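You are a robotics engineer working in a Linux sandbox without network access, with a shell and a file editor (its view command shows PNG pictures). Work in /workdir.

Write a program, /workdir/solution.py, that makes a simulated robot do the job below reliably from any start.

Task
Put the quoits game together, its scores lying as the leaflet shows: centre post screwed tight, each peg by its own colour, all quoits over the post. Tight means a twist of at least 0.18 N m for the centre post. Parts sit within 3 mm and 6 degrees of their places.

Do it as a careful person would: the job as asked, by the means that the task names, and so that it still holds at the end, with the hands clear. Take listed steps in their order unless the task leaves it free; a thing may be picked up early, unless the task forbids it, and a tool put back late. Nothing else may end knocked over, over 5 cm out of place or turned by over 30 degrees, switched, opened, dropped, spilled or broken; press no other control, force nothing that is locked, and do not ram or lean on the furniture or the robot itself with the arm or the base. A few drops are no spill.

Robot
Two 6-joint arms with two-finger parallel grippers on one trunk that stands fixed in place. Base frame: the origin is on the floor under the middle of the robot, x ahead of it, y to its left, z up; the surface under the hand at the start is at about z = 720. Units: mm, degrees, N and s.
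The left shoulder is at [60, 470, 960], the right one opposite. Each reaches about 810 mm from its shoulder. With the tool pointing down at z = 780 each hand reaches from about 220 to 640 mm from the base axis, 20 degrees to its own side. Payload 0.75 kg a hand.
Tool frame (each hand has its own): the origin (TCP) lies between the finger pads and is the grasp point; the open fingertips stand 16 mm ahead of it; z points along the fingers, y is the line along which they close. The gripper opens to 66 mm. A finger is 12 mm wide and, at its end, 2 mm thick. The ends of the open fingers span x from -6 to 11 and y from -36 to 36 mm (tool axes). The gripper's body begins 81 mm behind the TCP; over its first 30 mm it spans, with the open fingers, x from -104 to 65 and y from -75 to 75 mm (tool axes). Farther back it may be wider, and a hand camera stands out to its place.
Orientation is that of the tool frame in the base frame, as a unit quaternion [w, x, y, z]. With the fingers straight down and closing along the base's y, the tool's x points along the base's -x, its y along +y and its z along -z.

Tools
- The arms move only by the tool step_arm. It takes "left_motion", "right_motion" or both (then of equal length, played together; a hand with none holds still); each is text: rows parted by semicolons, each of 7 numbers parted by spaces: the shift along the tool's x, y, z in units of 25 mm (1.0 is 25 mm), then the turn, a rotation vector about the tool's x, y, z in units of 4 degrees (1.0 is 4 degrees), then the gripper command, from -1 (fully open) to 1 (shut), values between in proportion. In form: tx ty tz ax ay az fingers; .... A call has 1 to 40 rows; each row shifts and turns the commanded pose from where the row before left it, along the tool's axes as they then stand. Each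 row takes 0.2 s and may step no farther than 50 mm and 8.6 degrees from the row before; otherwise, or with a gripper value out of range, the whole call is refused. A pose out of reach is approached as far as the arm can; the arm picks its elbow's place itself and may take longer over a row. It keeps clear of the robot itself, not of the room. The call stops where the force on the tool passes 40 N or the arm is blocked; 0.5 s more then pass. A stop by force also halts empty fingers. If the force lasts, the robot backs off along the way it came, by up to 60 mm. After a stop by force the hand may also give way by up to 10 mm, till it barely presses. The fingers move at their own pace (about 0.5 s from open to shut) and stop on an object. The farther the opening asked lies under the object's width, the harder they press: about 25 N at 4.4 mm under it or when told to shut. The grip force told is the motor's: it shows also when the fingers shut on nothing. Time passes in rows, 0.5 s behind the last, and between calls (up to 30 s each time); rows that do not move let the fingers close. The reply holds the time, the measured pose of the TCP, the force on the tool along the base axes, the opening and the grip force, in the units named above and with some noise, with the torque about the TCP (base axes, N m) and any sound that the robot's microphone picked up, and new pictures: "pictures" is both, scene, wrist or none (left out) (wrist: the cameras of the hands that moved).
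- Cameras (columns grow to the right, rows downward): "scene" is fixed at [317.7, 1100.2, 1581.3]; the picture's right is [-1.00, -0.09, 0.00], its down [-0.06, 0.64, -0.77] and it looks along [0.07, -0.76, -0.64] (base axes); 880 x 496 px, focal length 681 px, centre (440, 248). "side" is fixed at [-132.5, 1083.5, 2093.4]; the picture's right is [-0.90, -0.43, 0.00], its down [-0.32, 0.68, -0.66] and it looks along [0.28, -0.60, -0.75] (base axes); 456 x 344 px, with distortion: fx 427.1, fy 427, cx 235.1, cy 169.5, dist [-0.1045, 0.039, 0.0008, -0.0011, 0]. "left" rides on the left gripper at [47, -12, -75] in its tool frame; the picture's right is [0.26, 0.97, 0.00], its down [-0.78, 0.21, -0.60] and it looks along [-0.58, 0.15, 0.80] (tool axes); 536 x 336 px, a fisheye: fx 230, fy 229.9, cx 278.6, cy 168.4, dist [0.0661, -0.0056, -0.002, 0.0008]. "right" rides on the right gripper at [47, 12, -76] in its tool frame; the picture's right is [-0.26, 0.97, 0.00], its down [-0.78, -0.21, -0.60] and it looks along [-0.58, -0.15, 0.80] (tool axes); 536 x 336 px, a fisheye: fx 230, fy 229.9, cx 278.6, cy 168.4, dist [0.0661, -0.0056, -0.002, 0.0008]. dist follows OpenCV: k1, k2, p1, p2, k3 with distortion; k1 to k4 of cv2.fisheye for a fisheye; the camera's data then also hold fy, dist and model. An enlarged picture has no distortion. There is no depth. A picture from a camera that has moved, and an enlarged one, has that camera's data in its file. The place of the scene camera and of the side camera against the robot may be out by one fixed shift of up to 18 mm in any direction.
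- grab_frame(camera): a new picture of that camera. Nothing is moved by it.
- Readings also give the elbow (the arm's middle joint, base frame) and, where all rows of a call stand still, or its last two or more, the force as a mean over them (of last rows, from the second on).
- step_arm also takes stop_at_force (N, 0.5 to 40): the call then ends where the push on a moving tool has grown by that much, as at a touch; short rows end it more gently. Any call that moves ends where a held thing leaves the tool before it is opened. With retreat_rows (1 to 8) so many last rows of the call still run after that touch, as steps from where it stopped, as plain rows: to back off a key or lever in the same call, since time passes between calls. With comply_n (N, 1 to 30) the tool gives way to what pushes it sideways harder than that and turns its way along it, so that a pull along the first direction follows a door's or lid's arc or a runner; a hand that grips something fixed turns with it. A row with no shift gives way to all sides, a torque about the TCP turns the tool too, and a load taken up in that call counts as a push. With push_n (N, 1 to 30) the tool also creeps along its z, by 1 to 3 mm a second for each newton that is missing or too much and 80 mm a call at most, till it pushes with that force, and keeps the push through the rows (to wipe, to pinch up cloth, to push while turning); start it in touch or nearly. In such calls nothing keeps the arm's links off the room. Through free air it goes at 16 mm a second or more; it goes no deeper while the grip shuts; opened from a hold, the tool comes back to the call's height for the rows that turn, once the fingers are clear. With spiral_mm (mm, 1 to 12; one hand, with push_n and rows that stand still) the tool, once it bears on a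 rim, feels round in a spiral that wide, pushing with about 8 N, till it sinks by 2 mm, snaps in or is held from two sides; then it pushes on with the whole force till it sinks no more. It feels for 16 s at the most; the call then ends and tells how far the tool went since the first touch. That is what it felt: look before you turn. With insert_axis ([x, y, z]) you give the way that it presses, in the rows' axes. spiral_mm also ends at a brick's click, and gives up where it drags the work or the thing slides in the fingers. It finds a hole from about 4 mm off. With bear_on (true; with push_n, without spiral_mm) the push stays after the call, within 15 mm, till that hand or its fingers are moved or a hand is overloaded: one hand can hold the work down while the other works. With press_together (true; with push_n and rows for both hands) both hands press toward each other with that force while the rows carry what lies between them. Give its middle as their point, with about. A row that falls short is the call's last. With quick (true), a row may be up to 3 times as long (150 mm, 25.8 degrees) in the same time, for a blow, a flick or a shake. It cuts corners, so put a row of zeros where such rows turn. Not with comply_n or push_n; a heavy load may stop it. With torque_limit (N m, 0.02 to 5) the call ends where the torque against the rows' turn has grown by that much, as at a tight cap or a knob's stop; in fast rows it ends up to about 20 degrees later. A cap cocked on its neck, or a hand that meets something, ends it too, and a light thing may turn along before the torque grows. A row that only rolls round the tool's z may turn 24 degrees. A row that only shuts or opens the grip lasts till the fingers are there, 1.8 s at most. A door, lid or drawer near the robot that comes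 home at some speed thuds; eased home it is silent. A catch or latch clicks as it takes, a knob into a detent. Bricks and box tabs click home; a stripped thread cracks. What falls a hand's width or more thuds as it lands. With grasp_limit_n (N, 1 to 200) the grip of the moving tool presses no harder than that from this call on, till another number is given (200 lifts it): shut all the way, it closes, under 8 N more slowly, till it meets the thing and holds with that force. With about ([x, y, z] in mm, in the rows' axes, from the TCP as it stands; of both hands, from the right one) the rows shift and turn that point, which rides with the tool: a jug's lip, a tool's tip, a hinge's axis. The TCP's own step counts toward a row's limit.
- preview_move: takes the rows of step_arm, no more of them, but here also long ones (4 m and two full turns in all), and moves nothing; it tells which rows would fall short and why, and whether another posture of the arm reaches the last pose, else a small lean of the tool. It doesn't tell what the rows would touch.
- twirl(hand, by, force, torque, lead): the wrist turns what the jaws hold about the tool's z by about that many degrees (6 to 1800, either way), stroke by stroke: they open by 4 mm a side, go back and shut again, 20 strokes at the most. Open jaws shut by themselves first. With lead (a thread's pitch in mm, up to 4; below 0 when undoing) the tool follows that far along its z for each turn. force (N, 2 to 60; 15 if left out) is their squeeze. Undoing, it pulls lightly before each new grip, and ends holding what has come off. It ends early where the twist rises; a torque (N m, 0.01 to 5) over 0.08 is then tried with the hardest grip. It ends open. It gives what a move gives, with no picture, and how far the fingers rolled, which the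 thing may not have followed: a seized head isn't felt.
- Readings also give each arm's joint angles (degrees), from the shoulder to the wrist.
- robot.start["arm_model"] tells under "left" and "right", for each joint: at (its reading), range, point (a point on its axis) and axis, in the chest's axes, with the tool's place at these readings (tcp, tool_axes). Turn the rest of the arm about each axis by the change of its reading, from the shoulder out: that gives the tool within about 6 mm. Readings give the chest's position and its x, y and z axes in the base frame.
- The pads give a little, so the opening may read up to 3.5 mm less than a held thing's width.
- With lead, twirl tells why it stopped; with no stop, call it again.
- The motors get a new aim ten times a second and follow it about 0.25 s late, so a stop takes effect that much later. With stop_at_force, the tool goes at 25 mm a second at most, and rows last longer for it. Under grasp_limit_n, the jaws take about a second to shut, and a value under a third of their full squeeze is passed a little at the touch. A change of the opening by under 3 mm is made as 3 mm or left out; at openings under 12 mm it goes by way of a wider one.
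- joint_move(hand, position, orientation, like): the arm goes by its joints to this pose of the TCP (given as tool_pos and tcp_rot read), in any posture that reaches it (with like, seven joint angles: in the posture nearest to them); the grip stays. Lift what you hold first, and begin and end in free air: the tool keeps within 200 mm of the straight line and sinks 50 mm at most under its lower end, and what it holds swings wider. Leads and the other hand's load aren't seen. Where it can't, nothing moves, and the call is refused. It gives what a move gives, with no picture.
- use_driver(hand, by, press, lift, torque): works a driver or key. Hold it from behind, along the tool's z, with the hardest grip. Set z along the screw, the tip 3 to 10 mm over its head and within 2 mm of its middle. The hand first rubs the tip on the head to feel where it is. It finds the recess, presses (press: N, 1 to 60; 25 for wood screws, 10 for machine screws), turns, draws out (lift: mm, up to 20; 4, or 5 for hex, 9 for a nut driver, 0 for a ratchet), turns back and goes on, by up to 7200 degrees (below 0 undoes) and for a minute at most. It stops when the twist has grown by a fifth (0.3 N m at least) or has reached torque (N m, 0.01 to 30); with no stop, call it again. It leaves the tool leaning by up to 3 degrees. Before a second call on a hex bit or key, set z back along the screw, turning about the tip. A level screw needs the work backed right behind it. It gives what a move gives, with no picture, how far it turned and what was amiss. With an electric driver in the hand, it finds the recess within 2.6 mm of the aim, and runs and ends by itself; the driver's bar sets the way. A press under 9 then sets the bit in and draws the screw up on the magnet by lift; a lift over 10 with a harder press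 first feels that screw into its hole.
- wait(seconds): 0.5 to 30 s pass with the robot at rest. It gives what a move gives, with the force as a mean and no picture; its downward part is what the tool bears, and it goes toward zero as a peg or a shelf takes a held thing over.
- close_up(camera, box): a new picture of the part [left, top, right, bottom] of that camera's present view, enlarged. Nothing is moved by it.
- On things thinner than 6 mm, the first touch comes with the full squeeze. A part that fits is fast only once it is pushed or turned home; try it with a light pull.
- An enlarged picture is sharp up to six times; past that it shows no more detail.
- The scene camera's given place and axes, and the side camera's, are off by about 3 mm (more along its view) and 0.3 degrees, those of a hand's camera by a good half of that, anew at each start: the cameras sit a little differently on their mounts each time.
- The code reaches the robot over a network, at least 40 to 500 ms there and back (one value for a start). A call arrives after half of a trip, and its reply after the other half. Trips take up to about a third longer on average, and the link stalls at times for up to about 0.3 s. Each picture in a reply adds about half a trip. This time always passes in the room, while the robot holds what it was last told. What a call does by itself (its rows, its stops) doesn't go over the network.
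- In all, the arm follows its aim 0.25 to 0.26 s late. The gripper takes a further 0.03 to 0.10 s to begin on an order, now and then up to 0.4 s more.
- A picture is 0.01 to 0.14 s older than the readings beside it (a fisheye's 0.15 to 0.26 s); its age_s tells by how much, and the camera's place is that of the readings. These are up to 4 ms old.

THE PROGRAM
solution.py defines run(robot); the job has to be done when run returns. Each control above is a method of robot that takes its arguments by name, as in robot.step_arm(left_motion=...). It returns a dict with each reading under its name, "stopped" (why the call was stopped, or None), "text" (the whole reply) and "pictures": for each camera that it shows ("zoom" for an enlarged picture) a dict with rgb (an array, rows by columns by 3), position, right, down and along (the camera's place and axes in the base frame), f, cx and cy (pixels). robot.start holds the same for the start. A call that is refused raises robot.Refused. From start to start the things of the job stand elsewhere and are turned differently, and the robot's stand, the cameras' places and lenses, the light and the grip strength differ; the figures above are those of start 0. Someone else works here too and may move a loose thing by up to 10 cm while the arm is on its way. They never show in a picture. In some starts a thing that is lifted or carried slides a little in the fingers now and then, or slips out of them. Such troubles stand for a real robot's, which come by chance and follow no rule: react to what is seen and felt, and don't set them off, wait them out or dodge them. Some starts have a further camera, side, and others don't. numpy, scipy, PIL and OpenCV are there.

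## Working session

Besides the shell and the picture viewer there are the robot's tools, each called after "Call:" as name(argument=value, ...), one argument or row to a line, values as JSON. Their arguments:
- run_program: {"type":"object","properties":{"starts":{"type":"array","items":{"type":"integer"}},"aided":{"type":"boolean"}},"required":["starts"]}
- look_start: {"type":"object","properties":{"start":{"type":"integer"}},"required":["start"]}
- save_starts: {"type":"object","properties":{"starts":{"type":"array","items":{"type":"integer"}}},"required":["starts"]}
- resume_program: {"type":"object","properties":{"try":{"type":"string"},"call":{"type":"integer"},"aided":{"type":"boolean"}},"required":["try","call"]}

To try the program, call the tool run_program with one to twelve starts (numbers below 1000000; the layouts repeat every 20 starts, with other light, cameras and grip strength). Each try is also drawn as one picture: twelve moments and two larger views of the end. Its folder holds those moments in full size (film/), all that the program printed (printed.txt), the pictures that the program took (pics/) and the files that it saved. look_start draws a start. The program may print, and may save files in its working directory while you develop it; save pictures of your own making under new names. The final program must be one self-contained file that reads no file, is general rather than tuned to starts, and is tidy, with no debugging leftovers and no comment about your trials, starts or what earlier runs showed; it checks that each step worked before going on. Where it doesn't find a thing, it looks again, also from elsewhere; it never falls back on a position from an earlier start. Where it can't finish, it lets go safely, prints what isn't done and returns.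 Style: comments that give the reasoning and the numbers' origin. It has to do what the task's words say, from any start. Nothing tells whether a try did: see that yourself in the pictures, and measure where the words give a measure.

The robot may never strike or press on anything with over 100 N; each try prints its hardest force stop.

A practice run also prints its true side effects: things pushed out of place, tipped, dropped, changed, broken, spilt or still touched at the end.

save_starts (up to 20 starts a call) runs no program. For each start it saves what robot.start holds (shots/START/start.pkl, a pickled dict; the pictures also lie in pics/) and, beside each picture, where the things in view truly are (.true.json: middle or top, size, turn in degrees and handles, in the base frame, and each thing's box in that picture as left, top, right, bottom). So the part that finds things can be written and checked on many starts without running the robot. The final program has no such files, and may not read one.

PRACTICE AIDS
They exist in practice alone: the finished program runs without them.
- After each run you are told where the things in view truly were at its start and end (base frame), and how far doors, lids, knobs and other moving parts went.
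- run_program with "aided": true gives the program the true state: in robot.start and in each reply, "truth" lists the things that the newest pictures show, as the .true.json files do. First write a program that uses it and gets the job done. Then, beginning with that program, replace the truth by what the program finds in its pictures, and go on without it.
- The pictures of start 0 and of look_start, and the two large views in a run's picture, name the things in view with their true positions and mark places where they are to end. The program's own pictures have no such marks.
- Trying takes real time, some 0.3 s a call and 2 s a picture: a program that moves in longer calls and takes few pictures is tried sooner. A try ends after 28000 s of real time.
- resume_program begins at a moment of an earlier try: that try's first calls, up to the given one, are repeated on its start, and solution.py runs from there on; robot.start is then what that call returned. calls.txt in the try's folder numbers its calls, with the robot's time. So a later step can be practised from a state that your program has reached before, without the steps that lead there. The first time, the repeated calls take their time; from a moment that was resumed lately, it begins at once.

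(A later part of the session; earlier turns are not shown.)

```bash
cd /workdir && cat parts/p4_world.py
```

```text
# ---------------------------------------------------------------------------------------------
# What is where. The joint readings are off by degrees and the parts fit within a millimetre, so
# one Kalman filter estimates the arms' errors, the cameras' mounts and all things' poses from the
# hand cameras' pictures. Hand and target are then known relative to each other.
# ---------------------------------------------------------------------------------------------

TABLE_HEIGHT = 720.0
# Standard deviations (x, y, z, then turns about them) of a pose ...
ANYWHERE = (40, 40, 0.3, 0.2, 0.2, 20)        # ... that lies flat on the table
FALLEN = (40, 40, 10, 10, 10, 20)             # ... that fell, perhaps onto something
NUDGED = (3, 3, 0.3, 0.2, 0.2, 2)             # ... that was just set down or worked on
SEATED = (0.5, 0.5, 4, 2, 2, 1)               # ... that is in its seat, but perhaps not home
IN_HAND = (1.5, 0.4, 1.5, 1.0, 3.0, 1.0)      # ... in the fingers, which fix y and the turns about x and z
PICTURE_FLOOR = (0.15, 0.15, 0.2, 0.1, 0.1, 0.06)  # ... from the best picture, as shapes are inexact
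GATE = 45.0  # chi-square, 6 degrees of freedom: beyond this a thing is taken to have moved
# Share of its edges that must fit to confirm a thing where it is expected, to find it elsewhere,
# and to leave no doubt. A wrong match (a peg on a label, a bar slid along itself) gets up to three quarters.
CONFIRMED, FOUND, CLEAN = 0.6, 0.82, 0.92


class Filter:
    def __init__(self):
        self.x, self.P = np.zeros(0), np.zeros((0, 0))

    def claim(self, sigmas):
        """Adds unknowns and returns their slice."""
        slot = slice(len(self.x), len(self.x) + len(sigmas))
        self.x, self.P = np.pad(self.x, (0, len(sigmas))), np.pad(self.P, (0, len(sigmas)))
        self.P[slot, slot] = np.diag(np.square(sigmas))
        return slot

    def carry(self, slot, J):
        """The slot's new errors are J times all the old errors."""
        F = np.eye(len(self.x))
        F[slot] = J
        self.P = F @ self.P @ F.T

    def update(self, measure, noise):
        """Iterated update; measure() gives a residual and its Jacobian. False if it fails the gate."""
        before = self.x
        for _ in range(3):
            residual, A = measure()
            innovation = A @ (self.x - before) - residual
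            weights = np.linalg.inv(A @ self.P @ A.T + noise)
            gain = self.P @ A.T @ weights
            self.x = before + gain @ innovation
        if innovation @ weights @ innovation > GATE:
            self.x = before
            return False
        keep = np.eye(len(before)) - gain @ A
        self.P = keep @ self.P @ keep.T + gain @ noise @ gain.T
        return True


class Frame:
    """A pose relative to a parent frame, with six unknowns of the filter for its error."""

    name, misses = "table", 0

    def __init__(self, kalman, parent, local, sigmas):
        self.kalman, self.parent, self.nominal, self.slot = kalman, parent, local, kalman.claim(sigmas)

    @property
    def local(self):
        return self.nominal @ twist(self.kalman.x[self.slot])

    @property
    def pose(self):
        return self.parent.pose @ self.local if self.parent else self.local

    def jacobian(self):
        """The twist of this frame for each of the filter's unknowns."""
        J = adjoint(inv(self.local)) @ self.parent.jacobian() if self.parent else np.zeros((6, len(self.kalman.x)))
        J[:, self.slot] += np.eye(6)
        return J

    def seen_from(self, other):
        """This frame's pose in the other, and the Jacobian of that."""
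        M = inv(other.pose) @ self.pose
        return M, self.jacobian() - adjoint(inv(M)) @ other.jacobian()


class Tool:
    """A hand's true tool frame: the read joint angles, plus fixed offsets, plus a part that
    changes with posture (sag, play in the gears) and is forgotten over about 40 degrees."""

    OFFSETS = np.array([2.0, 1.5, 1.5, 3.0, 3.0, 5.0])
    WANDER = np.array([0.12, 0.15, 0.15, 0.3, 0.25, 0.3])

    def __init__(self, kalman, kinematics, read):
        self.kalman, self.kinematics, self.q = kalman, kinematics, kinematics.inverse(read)
        self.offsets, self.wander = kalman.claim(self.OFFSETS), kalman.claim(self.WANDER)

    @property
    def error(self):
        return self.kalman.x[self.offsets] + self.kalman.x[self.wander]

    @property
    def pose(self):
        return self.kinematics.forward(self.q + self.error)

    def jacobian(self):
        back, J = inv(self.pose), np.zeros((6, len(self.kalman.x)))
        columns = [untwist(back @ self.kinematics.forward(self.q + self.error + 0.01 * e)) / 0.01 for e in np.eye(6)]
        J[:, self.offsets] = J[:, self.wander] = np.transpose(columns)
        return J

    def moved(self, read):
        q = self.kinematics.inverse(read)
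        kept = np.exp(-np.linalg.norm(q - self.q) / 40)
        self.q, kalman = q, self.kalman
        kalman.x[self.wander] *= kept
        kalman.carry(self.wander, kept * np.eye(len(kalman.x))[self.wander])
        kalman.P[self.wander, self.wander] += np.diag((1 - kept ** 2) * self.WANDER ** 2)

    def strained(self):
        """Pressing takes up the play in the gears, which the readings don't show."""
        self.kalman.P[self.wander, self.wander] += np.diag(4 * self.WANDER ** 2)


class Thing(Frame):
    """stances are the poses in which it can rest on the table, at x = y = 0. sprawls are the tilts
    and heights at which a fall may leave it besides: on a bar, or leaning on an edge or in a hole."""

    def __init__(self, kalman, name, shape, stances, sprawls=()):
        super().__init__(kalman, None, np.eye(4), np.zeros(6))
        self.name, self.shape, self.stances = name, shape, stances
        self.sprawls = [pose(ry(tilt), height * UP) for tilt, height in sprawls]
        self.wooden = KINDS.index("wood") in shape.samples[:, 18]
        self.seen = None     # the last view that showed it
        self.misses = 0      # pictures in a row that should have shown it here and didn't
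        self.fallen = False

    @property
    def known(self):
        return self.parent is not None

    @property
    def missing(self):
        return not self.known or self.misses > 0

    @property
    def whereabouts(self):
        return FALLEN if self.fallen else ANYWHERE

    def lineage(self):
        return [self] + (self.parent.lineage() if isinstance(self.parent, Thing) else [])

    def upright(self):
        return self.shape.round and self.pose[2, 2] > 0.7

    def slipped(self, most):
        """Poses in the tool frame that it may have come to by sliding in the fingers, and by swinging
        that many degrees at most."""
        pivot, local = shift(*PAD), self.local
        if not self.shape.round:  # the fingers roll a bar square to them, even if they took it askew
            local = pivot @ pose(turn_onto(local[:3, 1], local[:3, 1] * (0, 1, 0))) @ inv(pivot) @ local
            local[1, 3] = 0
        swung = [pivot @ pose(ry(swing)) @ inv(pivot) @ local for swing in range(-most, most + 1, 6)]
        poses = [shift(x, 0, z) @ T for T in swung for x, z in ((0, 0), (0, 6), (0, -6), (0, 12), (6, 0), (-6, 0))]
        if self.shape.round and not self.wooden:  # a pin slides along itself, and stays till its end has passed
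            way = np.sign(self.shape.middle[2] - apply(inv(local), PAD)[2])
            poses += [T @ shift(z=way * slide) for T in swung for slide in range(6, 48, 6)]
        return poses

    def cocked(self):
        """Poses on the cross that a peg may have stuck in."""
        plumb = self.levelled(self.local)
        tilts = [np.eye(3)] + [rot(7 * rz(way)[:, 0]) for way in range(0, 360, 60)]
        return [pose(tilt @ plumb[:3, :3], (*plumb[:2, 3], BAR_HEIGHT - depth)) for tilt in tilts for depth in (15, 8)]

    def reversed(self, local):
        middle = shift(*self.shape.marks[0][1])
        return local @ middle @ pose(rx(180)) @ inv(middle)

    def resting(self):
        """The stance nearest to how it lies now."""
        return max(self.stances, key=lambda stance: stance[2, :3] @ self.pose[2, :3])

    def levelled(self, T):
        """The pose T, turned so that it lies level or stands plumb."""
        axis = T[:3, 2]
        lying = self.shape.round and abs(axis[2]) < 0.7
        return pose(turn_onto(axis, axis * (1, 1, 0) if lying else UP) @ T[:3, :3], T[:3, 3])

    def spread(self, sigmas, local):
        """Covariance of a twist of the pose local, from deviations along its parent's axes."""
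        held = isinstance(self.parent, Tool)  # then it turns about the TCP, else about itself
        A = adjoint(inv(local) if held else pose(local[:3, :3].T)) * sigmas
        A[5] *= not self.shape.round
        return A @ A.T + 1e-6 * np.eye(6)

    def put(self, parent, local, sigmas):
        self.parent, self.nominal, self.misses = parent, local, 0
        self.kalman.x[self.slot] = 0
        self.kalman.carry(self.slot, 0)
        self.loosen(sigmas)

    def loosen(self, sigmas):
        self.kalman.P[self.slot, self.slot] += self.spread(sigmas, self.local)


class View:
    """A picture, the frame of the camera that took it, and the things that may hide others."""

    def __init__(self, picture, camera, things):
        self.picture, self.camera, self.things = picture, camera, things

    def visibility(self, thing, M):
        """A test for points of a thing that is at about M: in the open, and hidden by no other?"""
        T, eye = self.camera.pose @ M, self.camera.pose[:3, 3]
        others = []
        for other in self.things:
            if other.known and other is not thing and not other.misses:
                # What is mounted on the thing goes wherever the thing is tried.
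                place = T @ inv(thing.pose) @ other.pose if thing in other.lineage() else other.pose
                others.append((inv(place), other))

        def visible(points, pixels):
            shown = sample(self.picture.clear, pixels) > 0.9
            ends = apply(T, points)
            for back, other in others:
                # An edge is not hidden by what it rests on, but wood doesn't show before wood.
                beyond, shape = 150 if thing.wooden and other.wooden else -5, other.shape
                start, stop = apply(back, eye), apply(back, ends + beyond * unit(ends - eye))
                near = np.linalg.norm(np.cross(unit(stop - start), shape.middle - start), axis=1) < shape.size + 2
                rows = np.flatnonzero(shown & near)
                for planes in shape.solids if len(rows) else ():
                    shown[rows] &= ~blocked(start, stop[rows], planes, 1.2)
            return shown
        return visible

    def reach(self, thing, M, spread):
        """Pixels by which spread lets the thing's edges stray (3 sigma)."""
        stray = np.sqrt(np.trace(spread[:3, :3]) + np.trace(spread[3:, 3:]) * np.radians(thing.shape.size) ** 2)
        return 2 + 3 * stray * self.picture.focal[0] / np.linalg.norm(apply(M, thing.shape.middle))

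    def fit(self, thing, M, spread):
        reaches = [r for r in (12, 7, 4) if r < 1.4 * self.reach(thing, M, spread)] + [2.5, 2]
        return self.picture.fit(thing.shape, M, spread, self.visibility(thing, M), reaches)


class World:
    def __init__(self):
        self.kalman = kalman = Filter()
        self.table = Frame(kalman, None, shift(z=TABLE_HEIGHT), (0, 0, 2, 0.05, 0.05, 0))
        flat, propped = [np.eye(4)], [(0, 12), (0, BAR_HEIGHT)]
        self.lower = Thing(kalman, "lower bar", bar_shape(True, ("red", "blue")), flat, propped)
        self.upper = Thing(kalman, "upper bar", bar_shape(False, ("yellow", "green")), flat, propped)
        self.post = Thing(kalman, "centre post", post_shape(), [pose(ry(90), POST_RADIUS * UP)],
                          [(90, POST_RADIUS + BAR_HEIGHT), (70, POST_RADIUS), (110, 45)])
        self.pegs = [Thing(kalman, colour + " peg", peg_shape(colour), [shift(z=RACK_FLOOR)],
                           [(90, PEG_RADIUS + BAR_HEIGHT), (70, TENON_RADIUS), (110, 36), (32, 20)])
                     for colour in COLOURS]
        self.quoits = [Thing(kalman, "quoit %d" % n, ring_shape(), [shift(z=ROPE_RADIUS)],
                             [(0, ROPE_RADIUS + BAR_HEIGHT), (22, 20)]) for n in (1, 2, 3)]
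        self.rack = Thing(kalman, "rack", rack_shape(), flat)
        self.leaflet = Thing(kalman, "leaflet", leaflet_shape(), flat)
        self.kit = [self.lower, self.upper, *self.pegs, self.post, *self.quoits]
        self.things = self.kit + [self.rack, self.leaflet]

    def absorb(self, frame, camera, fit):
        """Updates the filter with a fitted pose of the frame."""
        strength, axes = np.linalg.eigh(fit.H)
        root, axes = np.sqrt(strength[strength > 1e-4]), axes[:, strength > 1e-4]
        L = root[:, None] * axes.T

        def measure():
            M, J = frame.seen_from(camera)
            return L @ untwist(inv(fit.pose) @ M) + axes.T @ fit.g / root, L @ J
        return self.kalman.update(measure, np.eye(len(L)) + (L * np.square(PICTURE_FLOOR)) @ L.T)

    def track(self, thing, view):
        """Refines a thing that is where it should be. True if so, False if it plainly isn't there,
        None if the picture doesn't show enough of that place."""
        M, J = thing.seen_from(view.camera)
        sight = apply(thing.pose, thing.shape.middle) - view.camera.pose[:3, 3]
        if np.linalg.norm(sight) > 150 and unit(sight)[2] > -0.45:  # far off and seen edge-on
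            return None
        spread = J @ self.kalman.P @ J.T + np.diag(np.square(NUDGED)) / 25
        vague = thing.parent is self.table and (thing.misses or view.reach(thing, M, spread) > 14)
        fit = view.fit(thing, M, spread)
        if fit.in_view < 24:
            return None
        if fit.quality > CLEAN and self.absorb(thing, view.camera, fit):
            return True
        swing = 24 if fit.quality > FOUND else 102  # held off its balance, it can swing till it hangs
        rivals, sigmas = ((thing.slipped(swing), IN_HAND) if isinstance(thing.parent, Tool) else
                          (thing.cocked(), SEATED) if thing in self.pegs and thing.parent is self.lower else ([], None))
        fits = [(view.fit(thing, M @ inv(thing.local) @ rival, spread + thing.spread(sigmas, rival)), rival)
                for rival in rivals]
        needed = CLEAN if fit.quality > CLEAN else max(FOUND, fit.quality + 0.06)
        better = [(other, rival) for other, rival in fits
                  if other.in_view > 0.6 * fit.in_view and other.quality > needed]
        if better:
            best, rival = max(better, key=lambda pair: pair[0].quality)
            return self.relocate(thing, thing.parent, rival, 2 * np.array(sigmas), view, best)
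        if fit.quality > (FOUND if vague else CONFIRMED) and self.absorb(thing, view.camera, fit):
            return True
        return False if fit.in_view > 45 or (fit.in_view > 30 and fit.quality < 0.45) else None

    def relocate(self, thing, parent, local, sigmas, view, fit):
        """Forgets where the thing was and takes it to be where it was fitted, if that can be."""
        before = thing.parent, thing.nominal, thing.misses, self.kalman.x.copy(), self.kalman.P.copy()
        thing.put(parent, local, sigmas)
        if self.absorb(thing, view.camera, fit):
            return True
        thing.parent, thing.nominal, thing.misses, self.kalman.x, self.kalman.P = before
        return False

    def guesses(self, thing, view):
        """Resting poses, in the table's frame, that put the thing on patches of its colours."""
        picture, eye = view.picture, inv(self.table.pose) @ view.camera.pose
        grid = np.array(list(itertools.product((-6, 0, 6), (-6, 0, 6), (0,))))
        scored = []
        for (kind, mark), stance in itertools.product(thing.shape.marks, thing.stances + thing.sprawls * thing.fallen):
            upright = thing.shape.round and stance[2, 2] > 0.99
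            moves = np.vstack([grid, 2 * grid, grid / 2]) if upright else grid
            for ray in picture.blobs(kind)[:12 if upright else 4] @ eye[:3, :3].T:
                if ray[2] > -0.4:  # flatter than 24 degrees: too far off for a fit
                    continue
                spot = eye[:3, 3] + ray * (apply(stance, mark)[2] - eye[2, 3]) / ray[2]
                around = spot + [rz(angle)[:, 0] * 65 for angle in range(0, 360, 15)]
                table, paper = (sample(picture.maps[KINDS.index(k)], picture.project(apply(inv(eye), around))).sum()
                                for k in ("table", "paper"))
                if paper > 2 * table:  # a drawing on the leaflet
                    continue
                tries, gap = [], np.clip(np.linalg.norm(spot - eye[:3, 3]) / 65, 4, 6)  # 3.5 px
                for yaw in [0] if upright else range(0, 360, 12 if thing.shape.round else 4):
                    T = pose(rz(yaw)) @ stance
                    T[:3, 3] += spot - apply(T, mark)
                    scores = picture.agreement(thing.shape, inv(eye) @ T, moves @ eye[:3, :3], gap)
                    tries.append((scores.max(), shift(*moves[scores.argmax()]) @ T))
                scored.append(max(tries, key=lambda pair: pair[0]))
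        return [T for score, T in sorted(scored, key=lambda pair: -pair[0]) if score > 0.3][:5]

    def search(self, thing, view):
        """Seeks a thing anywhere on the table in this picture, and moves it there if found."""
        table, J = self.table.seen_from(view.camera)
        # A quoit looks like the others, and the post much like the red peg.
        twins = [apply(t.pose, t.shape.middle) for t in self.kit if t is not thing and not t.missing
                 and t.shape.round and thing.shape.round and t.wooden == thing.wooden]
        found = []
        for local in self.guesses(thing, view):
            lying = thing.shape.round and local[2, 2] < 0.5  # then either end may be the dome
            for option in [local] + [thing.reversed(local)] * bool(lying):
                A, sigmas = adjoint(inv(option)) @ J, np.minimum(thing.whereabouts, (4, 4, 6, 6, 6, 4))
                spread = A @ self.kalman.P @ A.T + thing.spread(sigmas, option)
                fit = view.fit(thing, table @ option, spread)
                T = view.camera.pose @ fit.pose
                if (fit.in_view > 30 and fit.quality > FOUND and self.within_reach(T)
                        and all(np.linalg.norm(apply(T, thing.shape.middle) - twin) > RING_RADIUS for twin in twins)):
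                    as_before = lying and thing.known and T[:3, 2] @ thing.pose[:3, 2] > 0.9
                    found.append(((fit.quality + 0.2 * as_before) * min(fit.in_view, 80), fit, option))
        if not found:
            return False
        _, fit, local = max(found, key=lambda entry: entry[0])
        if thing.known and not thing.shape.round and self.absorb(thing, view.camera, fit):
            return True  # it was the camera's place that was off
        return self.relocate(thing, self.table, local, thing.whereabouts, view, fit)

    def tell_ends(self, pin, view):
        """Turns a lying pin end for end if it fits better so. Only a close view from above tells:
        seen aslant, the flat end looks as round as the dome."""
        M, J = pin.seen_from(view.camera)
        other = pin.reversed(pin.local)
        flip = inv(pin.local) @ other
        spread, A = J @ self.kalman.P @ J.T + pin.spread(NUDGED, pin.local), adjoint(inv(flip))
        same, turned_round = view.fit(pin, M, spread), view.fit(pin, M @ flip, A @ spread @ A.T)
        dbg("ENDS", same.in_view, same.quality, turned_round.in_view, turned_round.quality)
        if turned_round.quality > max(same.quality, FOUND):
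            self.relocate(pin, self.table, other, pin.whereabouts, view, turned_round)

    def lose(self, thing):
        """The thing has left the fingers or its seat. It is first sought below where it was."""
        if thing in self.pegs and len(thing.stances) == 1:
            thing.stances.append(pose(ry(90), PEG_RADIUS * UP))
        below = shift(*(inv(self.table.pose) @ thing.pose)[:2, 3]) @ pose(rz(heading(thing.pose[:, 0])))
        thing.put(self.table, below @ thing.stances[0], NUDGED)
        thing.misses, thing.fallen = 1, True

    @staticmethod
    def within_reach(T):
        """Rules out like things on other tables: no arm gets farther out than this."""
        return 120 < T[0, 3] < 900 and abs(T[1, 3]) < 720

    def take_in(self, view):
        """Learns what a picture tells. Large things come first, as they best steady the camera."""
        for thing in self.kit + [self.rack]:
            there = self.track(thing, view) if thing.known else None
            lost = not thing.known or (thing.parent is self.table and (there is False or thing.misses))
            if not there and lost and thing is not self.rack and self.search(thing, view):
                there = True
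            if there:
                thing.seen, thing.misses = view, 0
            elif there is False:
                thing.misses += 1
        if self.upper.parent is self.lower and self.lower.seen is not view:  # either bar vouches for the cross
            self.lower.misses = 0 if self.upper.seen is view else max(self.lower.misses, self.upper.misses)
        for one, other in itertools.combinations(self.quoits, 2):
            if one.parent is other.parent is self.table and distance(one.pose, other.pose) < RING_RADIUS:
                other.parent = None  # the same quoit, found twice

    def fit_rack(self):
        """The rack lies centred under its row of pegs."""
        feet = np.array([peg.local[:3, 3] for peg in self.pegs]) * (1, 1, 0)
        row = np.linalg.svd(feet - feet.mean(0))[2][0]
        self.rack.put(self.table, pose(rz(heading(row)), feet.mean(0)), NUDGED)

    def fit_leaflet(self, views):
        """Finds the leaflet, which faces the robot from behind the kit: first on a coarse grid,
        then on finer ones. views holds pairs of a picture and its camera's pose."""
        best, spans = np.array([640.0, 100.0, 0.0]), np.array([240.0, 420.0, 24.0])
        for step in (12.0, 4.0, 1.5):
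            xs, ys, yaws = (np.arange(-span, span + 1e-6, size) + middle for middle, span, size
                            in zip(best, spans, (step, step, step / 3)))
            spots, middle = np.array(list(itertools.product(xs, ys, [0]))), np.array([*best[:2], 0])
            places, moves = [self.table.pose @ pose(rz(yaw), middle) for yaw in yaws], spots - middle
            scores = np.array([sum(picture.agreement(self.leaflet.shape, inv(eye) @ T, moves @ eye[:3, :3], step + 2)
                                   for picture, eye in views) for T in places])
            turn, spot = np.unravel_index(scores.argmax(), scores.shape)
            best, spans = np.array([*spots[spot, :2], yaws[turn]]), 1.5 * np.array([step, step, step / 3])
        self.leaflet.put(self.table, pose(rz(best[2]), (*best[:2], 0)), NUDGED)
        dbg("leaflet score", scores.max() / len(views))

    def amid(self, thing):
        """A point near the thing but in among the kit, where it can't roll far."""
        return np.mean([other.pose[:3, 3] for other in (thing, self.lower, self.rack)], axis=0)

    def touching(self, thing, T):
        """The things that it lies on or against when it is at T."""
        points = apply(T, thing.shape.cloud)
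        return [other for other in self.things
                if other is not thing and self.clearance(points, [t for t in self.things if t is not other]) < 4]

    def clearance(self, points, ignore=()):
        """Least distance of the points from the known things, counted up to 60 mm."""
        least = 60.0
        for thing in self.things:
            if thing.known and thing not in ignore:
                near = apply(inv(thing.pose), points)
                near = near[np.linalg.norm(near - thing.shape.middle, axis=1) < thing.shape.size + least]
                for planes in thing.shape.solids if len(near) else ():
                    least = min(least, (near @ planes[:, :3].T + planes[:, 3]).max(1).min())
        return least
```

```bash
cd /workdir && cat parts/p7_hands.py
```

```text
# ---------------------------------------------------------------------------------------------
# Handling the parts.
# ---------------------------------------------------------------------------------------------

class Hands:
    """Looking for things, taking them and setting them down, with either arm."""

    # Where a hand hovers to look the table over: x, y (toward its own side), yaw and lean. The
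    # first four cover the arm's half of it; the rest see behind things and out to the edges.
    STATIONS = [(330, 100, 0, -12), (370, 120, -20, 22), (370, 330, 0, 22), (330, 340, 20, -12),
                (330, 560, 50, 5), (450, 480, 10, 25), (470, 300, -80, 5), (400, 60, -70, 15), (300, 200, 90, 0)]
    SPREAD = 56.0  # opened to this, the fingers press a quoit from within with their full force

    def __init__(self, robot):
        self.robot, self.world = robot, World()
        self.arms = [Arm(robot, self.world, hand) for hand in ("left", "right")]
        self.planner = Planner(self.world, self.arms)
        self.racked = {}  # where each peg stood in the rack

    def park(self, arm):
        if not arm.parked:
            arm.travel(pose(looking_down(0), (300, np.sign(arm.kinematics.shoulder[1]) * 540, 1000)))
            arm.parked = True

    def free(self, arm):
        """Gets the other arm out of this arm's way."""
        for other in self.arms:
            if other is not arm:
                self.park(other)

    # Finding

    def sweep(self, arm, stations, wanted=None):
        """Pictures from above, till the wanted thing is found; each with its camera's pose."""
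        side, views = np.sign(arm.kinematics.shoulder[1]), []
        for x, y, yaw, lean in stations:
            if wanted and not wanted.missing:
                break
            with contextlib.suppress(Setback):  # the leaflet may stand in the way of a station
                arm.travel(pose(looking_down(side * yaw, lean), (x, side * y, 1000)), FULL_OPENING)
                views.append((arm.look().picture, arm.camera.pose))
        self.park(arm)
        return views

    def survey(self):
        world, views = self.world, []
        for arm in self.arms:
            arm.find_fingers(self.robot.start["pictures"][arm.hand])
            arm.look(self.robot.start["pictures"][arm.hand])
        for arm in self.arms[::-1]:
            views += self.sweep(arm, self.STATIONS[:4])
        world.fit_leaflet(views)
        dbg("leaflet", world.leaflet.pose[:3, 3], heading(world.leaflet.pose[:, 0]))
        for thing in world.kit:
            if not self.seek(thing) and thing not in world.quoits:
                raise Setback("the %s is nowhere to be seen" % thing.name)
        world.fit_rack()
        self.racked = {peg: inv(world.rack.pose) @ peg.pose for peg in world.pegs}
        self.planner.map_table(views)

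    def look_at(self, point, away, turn=0.0, slant=0.0):
        """Points a hand camera at a point from that far away, if it can at that slant; turn asks for
        another side. A hand with a load does the looking itself, so that the load stays low."""
        options = []
        arms = [arm for arm in self.arms if arm.held] or self.arms
        for arm, yaw, lean in itertools.product(arms, range(0, 360, 30), (0, 15, -15, 30, 45)):
            R = looking_down(yaw, lean)
            T = pose(R, point - away * R[:, 2])
            strain = self.planner.strain(arm, T, FULL_OPENING, arm.held, 0)
            if strain is not None:
                side = wrap(yaw - turn - heading(point - arm.kinematics.shoulder))
                options.append((strain + lean_cost(lean - slant) + (side / 45) ** 2 + arm.parked, arm, T))
        for _, arm, T in sorted(options, key=lambda option: option[0])[:1]:
            self.free(arm)
            arm.travel(T, None if arm.held else FULL_OPENING)
            return arm.look()
        return None

    def seek(self, thing):
        """Looks for a missing thing: where it was, from three sides, and then all over the table."""
        for turn in (0, 90, -90):
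            if thing.known and thing.missing:
                dbg("SEEK", thing.name, turn)
                self.look_at(apply(thing.pose, thing.shape.middle), 240, turn)
        for arm in sorted(self.arms, key=lambda arm: arm.away(thing)):
            if thing.missing and not any(other.held for other in self.arms):
                dbg("SWEEP for", thing.name, arm.hand)
                self.free(arm)
                self.sweep(arm, self.STATIONS, thing)
        return not thing.missing

    @staticmethod
    def anchor(frame, local):
        """A function that tells the pose of a place on the frame as it is known by then. It raises
        a Setback where the frame is gone, or has moved so far that the plan may not hold."""
        planned = frame.pose @ local

        def now():
            T = frame.pose @ local
            if frame.misses or distance(T, planned) > 15 or np.linalg.norm(untwist(inv(T) @ planned)[3:]) > 10:
                raise Setback("the %s is not where it was" % frame.name)
            return T
        return now

    # Taking and setting down

    def close_on(self, arm, thing, grip):
        arm.grip, from_within = grip, thing in self.world.quoits
        # Flung open, the tapered fingers would wedge a quoit hard against the table. So they go
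        # by the gripper's least step, 3 mm, till they lag by the 4.4 mm of their full force.
        while from_within and arm.opening < min(arm.width + 4.4, self.SPREAD):
            arm.set_fingers(arm.opening + 3)
        arm.set_fingers(self.SPREAD if from_within else 0)
        dbg("closed", arm.width, arm.reply[arm.hand + "_grip_force"], arm.reply["stopped"])
        if not arm.holds(thing):
            raise Setback("the fingers missed the %s" % thing.name)

    def line_up(self, arm, goal, opening, height, tolerance):
        """Looks at goal() from above, and brings the empty fingers to that height over it."""
        self.free(arm)
        arm.travel(shift(z=height + 65) @ goal(), FULL_OPENING)
        arm.look()
        arm.opening = opening
        arm.settle(lambda: shift(z=height) @ goal(), PAD, tolerance)

    def reach_for(self, arm, goal, opening, height):
        self.line_up(arm, goal, opening, height, 1.3)
        arm.slide([goal()], 6, touching=True)

    def take(self, thing, move):
        arm, grip, goal = move.arm, move.grip, self.anchor(thing, move.grip.tool)
        dbg("TAKE", thing.name, arm.hand, grip.cost, untwist(grip.tool), arm.joints(goal()))
        self.reach_for(arm, goal, grip.opening, 32)
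        arm.look()
        arm.error(goal(), PAD)  # dev
        # The closing fingers centre the thing; along x and z it stays where it is.
        off = untwist(inv(arm.pose) @ goal()) * (1, 0, 1, 0, 1, 0)
        self.close_on(arm, thing, grip)
        thing.put(arm.tool, twist(off) @ inv(grip.tool), IN_HAND)
        thing.fallen = False
        before = thing.local  # dev
        arm.lift(45, 8)
        thing.loosen(IN_HAND)
        arm.look()
        dbg("in hand", untwist(thing.local @ inv(before)), arm.width)

    def hover(self, arm, thing, place, height, tolerance):
        """Brings the held thing to that height over place(). It may have slid on the way."""
        def goal():
            return shift(z=height) @ place() @ inv(thing.local)

        held = thing.local
        arm.travel(shift(z=55) @ goal())
        thing.loosen(IN_HAND)
        arm.look()
        slid = untwist(thing.local @ inv(held))
        if max(np.linalg.norm(slid[:3]), np.linalg.norm(slid[3:])) < 8:  # else the plan may not hold
            arm.settle(goal, thing.local[:3, 3], tolerance)
            if not thing.misses:
                return
        raise Setback("the %s has shifted in the fingers" % thing.name)

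    @staticmethod
    def lower_to(arm, thing, places, stride):
        arm.slide([place @ inv(thing.local) for place in places], stride, touching=True)

    @staticmethod
    def height_over(arm, thing, place):
        """Looks how far the held thing still is above place()."""
        thing.loosen(IN_HAND)
        arm.tool.strained()
        arm.look()
        dbg("   at", untwist(inv(place()) @ thing.pose), arm.reply[arm.hand + "_contact_force"], arm.width)
        return (inv(place()) @ thing.pose)[2, 3]

    def let_go(self, arm, thing, base, local, sigmas, rise=70):
        arm.release()
        thing.put(base, local, sigmas)
        arm.lift(rise)
        return arm.look()

    def set_down(self, arm, thing, spot):
        table = self.world.table
        dbg("SET DOWN", thing.name, spot[:3, 3])
        self.hover(arm, thing, self.anchor(table, spot), 18, 1.5)
        self.lower_to(arm, thing, [shift(z=-2) @ table.pose @ spot], 4)
        self.let_go(arm, thing, table, spot, NUDGED)

    def draw_in(self, quoit):
        """Rakes a quoit nearer that lies too far out for a sure hold: the leaning fingertips need
        only get just inside it. They aren't spread, as their corners would dig into the rope."""
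        arm = min(self.arms, key=lambda arm: arm.away(quoit))
        out, floor = unit((quoit.pose[:3, 3] - arm.kinematics.shoulder) * (1, 1, 0)), self.world.table.pose[2, 3]

        def tips(offset, lean, depth=0):
            return low_grip(quoit.pose[:3, 3] + offset, looking_down(heading(out), lean), floor - depth, 16)

        hooks = [(-short * out, lean) for short, lean in itertools.product((6, 12, 18), (22, 30, 36, 42))
                 if arm.reaches(tips(-short * out, lean), 16, 5.0)]
        if not hooks:
            raise Setback("the %s is out of reach" % quoit.name)
        (offset, lean), rope = hooks[0], apply(quoit.pose, quoit.shape.cloud)
        dbg("DRAW IN", offset, lean)
        way = max((rz(angle) @ out * -90 for angle in (0, 30, -30)),
                  key=lambda way: self.world.clearance(np.vstack([rope + way / 2, rope + way]), [quoit]))
        self.reach_for(arm, self.anchor(quoit, inv(quoit.pose) @ tips(offset, lean)), 16, 28)
        # As the arm folds it sags 10 mm less, and the wrist would straighten if the lean stayed.
        arm.slide([tips(offset + way, lean - 15, 10)], 6, touching=True)
        dbg("raked", arm.pose[:3, 3], arm.reply[arm.hand + "_contact_force"])
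        quoit.put(self.world.table, shift(*0.8 * way) @ quoit.local, (10, 10, *NUDGED[2:]))
        arm.lift(70)
        arm.look()

    def bring(self, thing, base, seats, purpose, near=()):
        """Takes the thing in a grip that gets it to one of the seats on base, by way of the table
        if need be. Returns the arm that holds it, and that seat."""
        self.empty_hands(keep=thing)
        for _ in range(4):
            held = isinstance(thing.parent, Tool)
            if not held and not self.seek(thing):
                raise Setback("the %s is nowhere to be seen" % thing.name)
            if not held and (purpose == "stand" or thing.fallen):
                view = self.look_at(apply(thing.pose, thing.shape.middle), 110, 90)
                if thing.misses:
                    continue
                if view and thing.seen is view and purpose == "stand":
                    self.world.tell_ends(thing, view)
            places = [base.pose @ seat for seat in seats]
            move = self.planner.relayed(thing, places, purpose, near) if places else None
            if move is None and thing in self.world.quoits and not held:
                self.draw_in(thing)
                continue
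            if move is None:
                raise Setback("no arm can move the %s" % thing.name)
            if not held:
                self.take(thing, move)
            for place, seat in zip(places, seats):
                if place is move.place:
                    return move.arm, seat
            self.set_down(move.arm, thing, inv(self.world.table.pose) @ move.place)
        raise Setback("the %s doesn't get within reach" % thing.name)

    def carry(self, thing, places):
        """Moves the thing to one of these places on the table."""
        table = self.world.table
        arm, spot = self.bring(thing, table, [inv(table.pose) @ place for place in places], "carry")
        self.set_down(arm, thing, spot)

    def put_aside(self, thing):
        self.carry(thing, sum(itertools.islice(self.planner.spots(thing, thing.resting(), thing.pose[:3, 3]), 10), []))

    def insert_peg(self, peg, base, seat):
        """Puts the peg into the hole at the pose seat on base, and lets go only once it is in: let
        go on the rim, it would topple and roll off. What the camera misjudges changes with the side
        that it looks from, so after two misses the hand takes another."""
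        seats = turned(seat)
        for _ in range(3):
            arm, chosen = self.bring(peg, base, seats, "fit" if peg.upright() else "stand")
            if any(self.feel_in(arm, peg, base, chosen, tilt) for tilt in (12, -12)):
                return self.leave_peg(arm, peg, base, seat)
            seats = [T for T in seats if angle_between(T[:3, 0], chosen[:3, 0]) > 50]
        raise Setback("the %s doesn't go into its hole" % peg.name)

    def leave_peg(self, arm, peg, base, seat):
        """Lets go of a peg in its hole, where it stays as high and as askew as it is."""
        off = inv(base.pose @ seat) @ peg.pose
        self.let_go(arm, peg, base, seat @ pose(turn_onto(UP, off[:3, 2]), off[2, 3] * UP), SEATED)

    def feel_in(self, arm, peg, base, seat, tilt):
        """One try at a hole; True if the peg went in, else it is lifted off again.

        The tenon has 0.4 mm of play a side, less than the arm can hold to. So the peg is tilted till
        its edge dips into the hole, drawn across to the far rim and raised: that finds the hole from
        2 mm off. It tilts along the fingers' closing line, as it swings the other way."""
        side = inv(peg.local)[:3, 1]

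        def askew(angle, ahead, height):
            return seat @ pose(rot(np.cross(UP, side) * angle), side * ahead + height * UP)

        tilt = next((angle for angle in (tilt, -tilt)
                     if arm.reaches(base.pose @ askew(angle, 0, 25) @ inv(peg.local), arm.width, 5.0)), 0)
        dbg("PLANT", tilt)
        self.hover(arm, peg, self.anchor(base, askew(tilt, -tilt / 4, 0)), 25, 0.8)
        held = peg.local  # it may swing as it goes in; the hand must not follow that
        steps = (tilt, -tilt / 4, 15), (tilt, tilt / 4, 13), (tilt / 2, tilt / 6, 12), (0, tilt / 12, 11)
        self.lower_to(arm, peg, [base.pose @ askew(*step) for step in steps], 1.5)
        # A peg sticks from 4 mm deep on, and lifting it then would lift the cross: so in doubt it
        # is pressed harder before it is taken to be on the rim.
        for forces, limit in (((4, 7), TENON_LENGTH), ((10, 13, 16, 16, 10), TENON_LENGTH - 1.5)):
            arm.push_down(forces, PAD, base.pose @ seat @ inv(held))
            base.loosen(NUDGED)
            if self.height_over(arm, peg, lambda: base.pose @ seat) > limit:
                arm.lift(25, 4)
                return False
        return True

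    def empty_hands(self, keep=None):
        for arm in self.arms:
            if arm.held in self.world.pegs and arm.held is not keep:
                self.insert_peg(arm.held, self.world.rack, self.racked[arm.held])
            elif arm.held and arm.held is not keep:
                self.put_aside(arm.held)

    def lay_down(self, arm):
        """Lowers a thing that has swung so far that it is of no use, or can't be made out. The hand
        comes down on a free spot just as it stood when it took the thing, so the table turns that back."""
        thing, grip = arm.held, arm.grip
        stance = min(thing.stances, key=lambda stance: (stance @ grip.tool)[2, 2])
        hang = np.linalg.norm(thing.shape.cloud - grip.tool[:3, 3], axis=1).max()
        for spot in itertools.chain.from_iterable(self.planner.spots(thing, stance, self.world.amid(thing))):
            if self.planner.strain(arm, spot @ grip.tool, grip.opening, thing, hang) is not None:
                dbg("LAY DOWN", thing.name, spot[:3, 3])
                arm.travel(shift(z=hang) @ spot @ grip.tool)
                thing.put(arm.tool, inv(grip.tool), IN_HAND)
                return arm.slide([spot @ grip.tool], 4, touching=True)
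        raise Setback("there is no room for the %s" % thing.name)

    def leave_below(self, arm):
        """The last resort: lowers what is held onto whatever is below it, and lets go there."""
        world, thing = self.world, arm.held
        points = apply(arm.pose, arm.cloud(arm.width, (thing, thing.local)))
        drops = np.arange(0, max(points[:, 2].min() - world.table.pose[2, 3], 1), 2)
        drop = next((d for d in drops if world.clearance(points - d * UP, [thing]) < 2), drops[-1])
        with contextlib.suppress(Setback):
            arm.slide([shift(z=-drop) @ arm.pose], 6, touching=True)
        arm.release()
        world.lose(thing)
        arm.lift(70)

    def get_rid(self, arm):
        """Frees a hand in the gentlest way that works."""
        with contextlib.suppress(Setback):
            if arm.held and not arm.held.misses:
                self.empty_hands()
        for way in (self.lay_down, self.leave_below):
            with contextlib.suppress(Setback):
                if arm.held:
                    way(arm)

    def recover(self):
        """After a setback: what is still in the fingers, and where has the rest gone?"""
        world = self.world
        for arm in self.arms:
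            if arm.held:
                arm.set_fingers(arm.opening)  # a stop also halts the fingers
                if not arm.holds(arm.held):
                    dbg("LOST", arm.held.name, arm.width)
                    world.lose(arm.held)
                arm.setbacks += 1
                if arm.setbacks > 2:  # it will take a fresh hold
                    self.get_rid(arm)
            if arm.grip and not arm.held:
                arm.release()
        for thing in world.kit:
            if thing.parent is world.table and thing.misses and not self.seek(thing) and thing is not world.lower:
                thing.parent = None
```

```bash
cd /workdir && cat src/sol_fault.py && cat src/sol_dev.py && cat src/sol_res.py && cat src/ed.py && cat src/build.py && grep -n "RING_RADIUS\|ROPE_RADIUS\|POST_RADIUS" parts/p2_shapes.py && grep -n "within_reach" parts/*.py && ls runs | tail -5
```

```text
import os; os.environ["OMP_NUM_THREADS"]=os.environ["OPENBLAS_NUM_THREADS"]="1"
import sys; sys.path.insert(0,"/workdir/src")
from dev import *
cv2.setNumThreads(1)
# practice only: slackens or opens the grip now and then, to exercise the recovery
def run(robot):
    rob=Rec(robot); rng=np.random.default_rng(int(abs(sum(robot.start['left_contact_force'])*1e3+sum(robot.start['left_tool_pos'])*10))); RUN=Arm.run; done=collections.Counter()
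    def frun(s,path,touching=False):
        t=s.held; f1,f3=sys._getframe(1).f_code.co_name,sys._getframe(3).f_code.co_name
        lift=f1=='slide' and f3=='take'
        if t and not touching and (lift or f1=='travel') and len(path)>6 and not done[t.name] and sum(done.values())<4 and rng.random()<(.08 if 'peg' in t.name else .1 if 'quoit' in t.name else .2):
            done[t.name]+=1; k=len(path)-1 if lift else rng.integers(2,len(path)-1); s.play(path[:k]); path=path[k:]
            if 'quoit' in t.name or rng.random()<(.7 if lift else .35):
                o=s.opening; s.set_fingers(25 if 'quoit' in t.name else s.width+6); s.set_fingers(o); what='drop'
            else:
                s.play([s.aim]*3,grasp_limit_n=1); s.play([s.aim]*2,grasp_limit_n=200); what='slack'
            dbg('FAULT',t.name,what,f1,s.pose[:3,3],s.width); print('fault',t.name,what,f1,s.pose[:3,3].round())
        return RUN(s,path,touching)
    Arm.run=frun
    core.run(rob); dbg('END',rob.n,rob.clock)
import os; os.environ["OMP_NUM_THREADS"]=os.environ["OPENBLAS_NUM_THREADS"]="1"
import sys; sys.path.insert(0,"/workdir/src")
from dev import *
cv2.setNumThreads(1)
def run(robot):
    rob=Rec(robot); core.run(rob); dbg('END',rob.n,rob.clock)
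import os; os.environ["OMP_NUM_THREADS"]=os.environ["OPENBLAS_NUM_THREADS"]="1"
import sys; sys.path.insert(0,"/workdir/src")
from dev import *
cv2.setNumThreads(1)
def run(robot):
    rob=Rec(robot); J=load_ck('/workdir/runs/CK',rob)
    BODY
    dbg('END',rob.n,rob.clock)
class F:
    def __init__(s,p): s.p='/workdir/parts/'+p+'.py'; s.s=open(s.p).read()
    def rep(s,a,b):
        assert s.s.count(a)==1,(s.s.count(a),a); s.s=s.s.replace(a,b); return s
    def cut(s,a,b,new):
        assert s.s.count(a)==1,(s.s.count(a),a); i=s.s.index(a); j=s.s.index(b,i) if b else len(s.s); s.s=s.s[:i]+new+s.s[j:]; return s
    def __enter__(s): return s
    def __exit__(s,e,*a):
        if e is None: open(s.p,'w').write(s.s)
import glob,re,sys,ast
out=open('/workdir/parts/head.txt').read()
parts=[]
for f in sorted(glob.glob('/workdir/parts/p*.py')):
    L=[l for l in open(f).read().split('\n') if not re.match(r'\s*dbg\(',l) and not l.rstrip().endswith('# dev')]
    parts.append('\n'.join(L).strip('\n'))
out+='\n\n\n'.join(parts)+'\n'
ast.parse(out); assert 'dbg' not in out
open('/workdir/final.py','w').write(out)
names=re.findall(r'[A-Za-z_]\w*',re.sub(r'#.*','',re.sub(r'"""(.|\n)*?"""','',out)))
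import collections; c=collections.Counter(names); t=ast.parse(out); defs=set()
for n in ast.walk(t):
    if isinstance(n,(ast.FunctionDef,ast.ClassDef)): defs.add(n.name)
    if isinstance(n,ast.Name) and isinstance(n.ctx,ast.Store): defs.add(n.id)
    if isinstance(n,ast.Attribute) and isinstance(n.ctx,ast.Store): defs.add(n.attr)
print('lines',out.count('\n'),'longest',max(map(len,out.split('\n'))),'over120',sum(len(l)>120 for l in out.split('\n')),'used once:',[d for d in defs if c[d]==1])
for fn in ast.walk(t):
    if isinstance(fn,ast.FunctionDef):
        st={n.id for n in ast.walk(fn) if isinstance(n,ast.Name) and isinstance(n.ctx,ast.Store)}|{a.arg for a in fn.args.args}
        ld={n.id for n in ast.walk(fn) if isinstance(n,ast.Name) and isinstance(n.ctx,ast.Load)}
        u=st-ld-{'_','self'}
        if u: print('unused in',fn.name,u)
10:POST_RADIUS, POST_LENGTH = 13.0, 103.0
12:RING_RADIUS, ROPE_RADIUS = 34.0, 7.0
165:    shape.revolve([(0, 0), (POST_RADIUS, 0), (POST_RADIUS, 89.3), (10.6, 98.3), (5, POST_LENGTH),
167:    shape.drum(POST_RADIUS, 0, POST_LENGTH)
168:    shape.span = 2 * POST_RADIUS + PAD_GIVE
185:    shape, a, r = Shape(), np.radians(np.arange(0, 391, 30)), ROPE_RADIUS - 0.6
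186:    shape.revolve(list(zip(RING_RADIUS + r * np.cos(a), r * np.sin(a))), "wood")
187:    shape.drum(RING_RADIUS + ROPE_RADIUS, -ROPE_RADIUS, ROPE_RADIUS)
parts/p4_world.py:351:                if (fit.in_view > 30 and fit.quality > FOUND and self.within_reach(T)
parts/p4_world.py:383:    def within_reach(T):
057_start168
057_start170
057_start172
057_start174
057_start175
```

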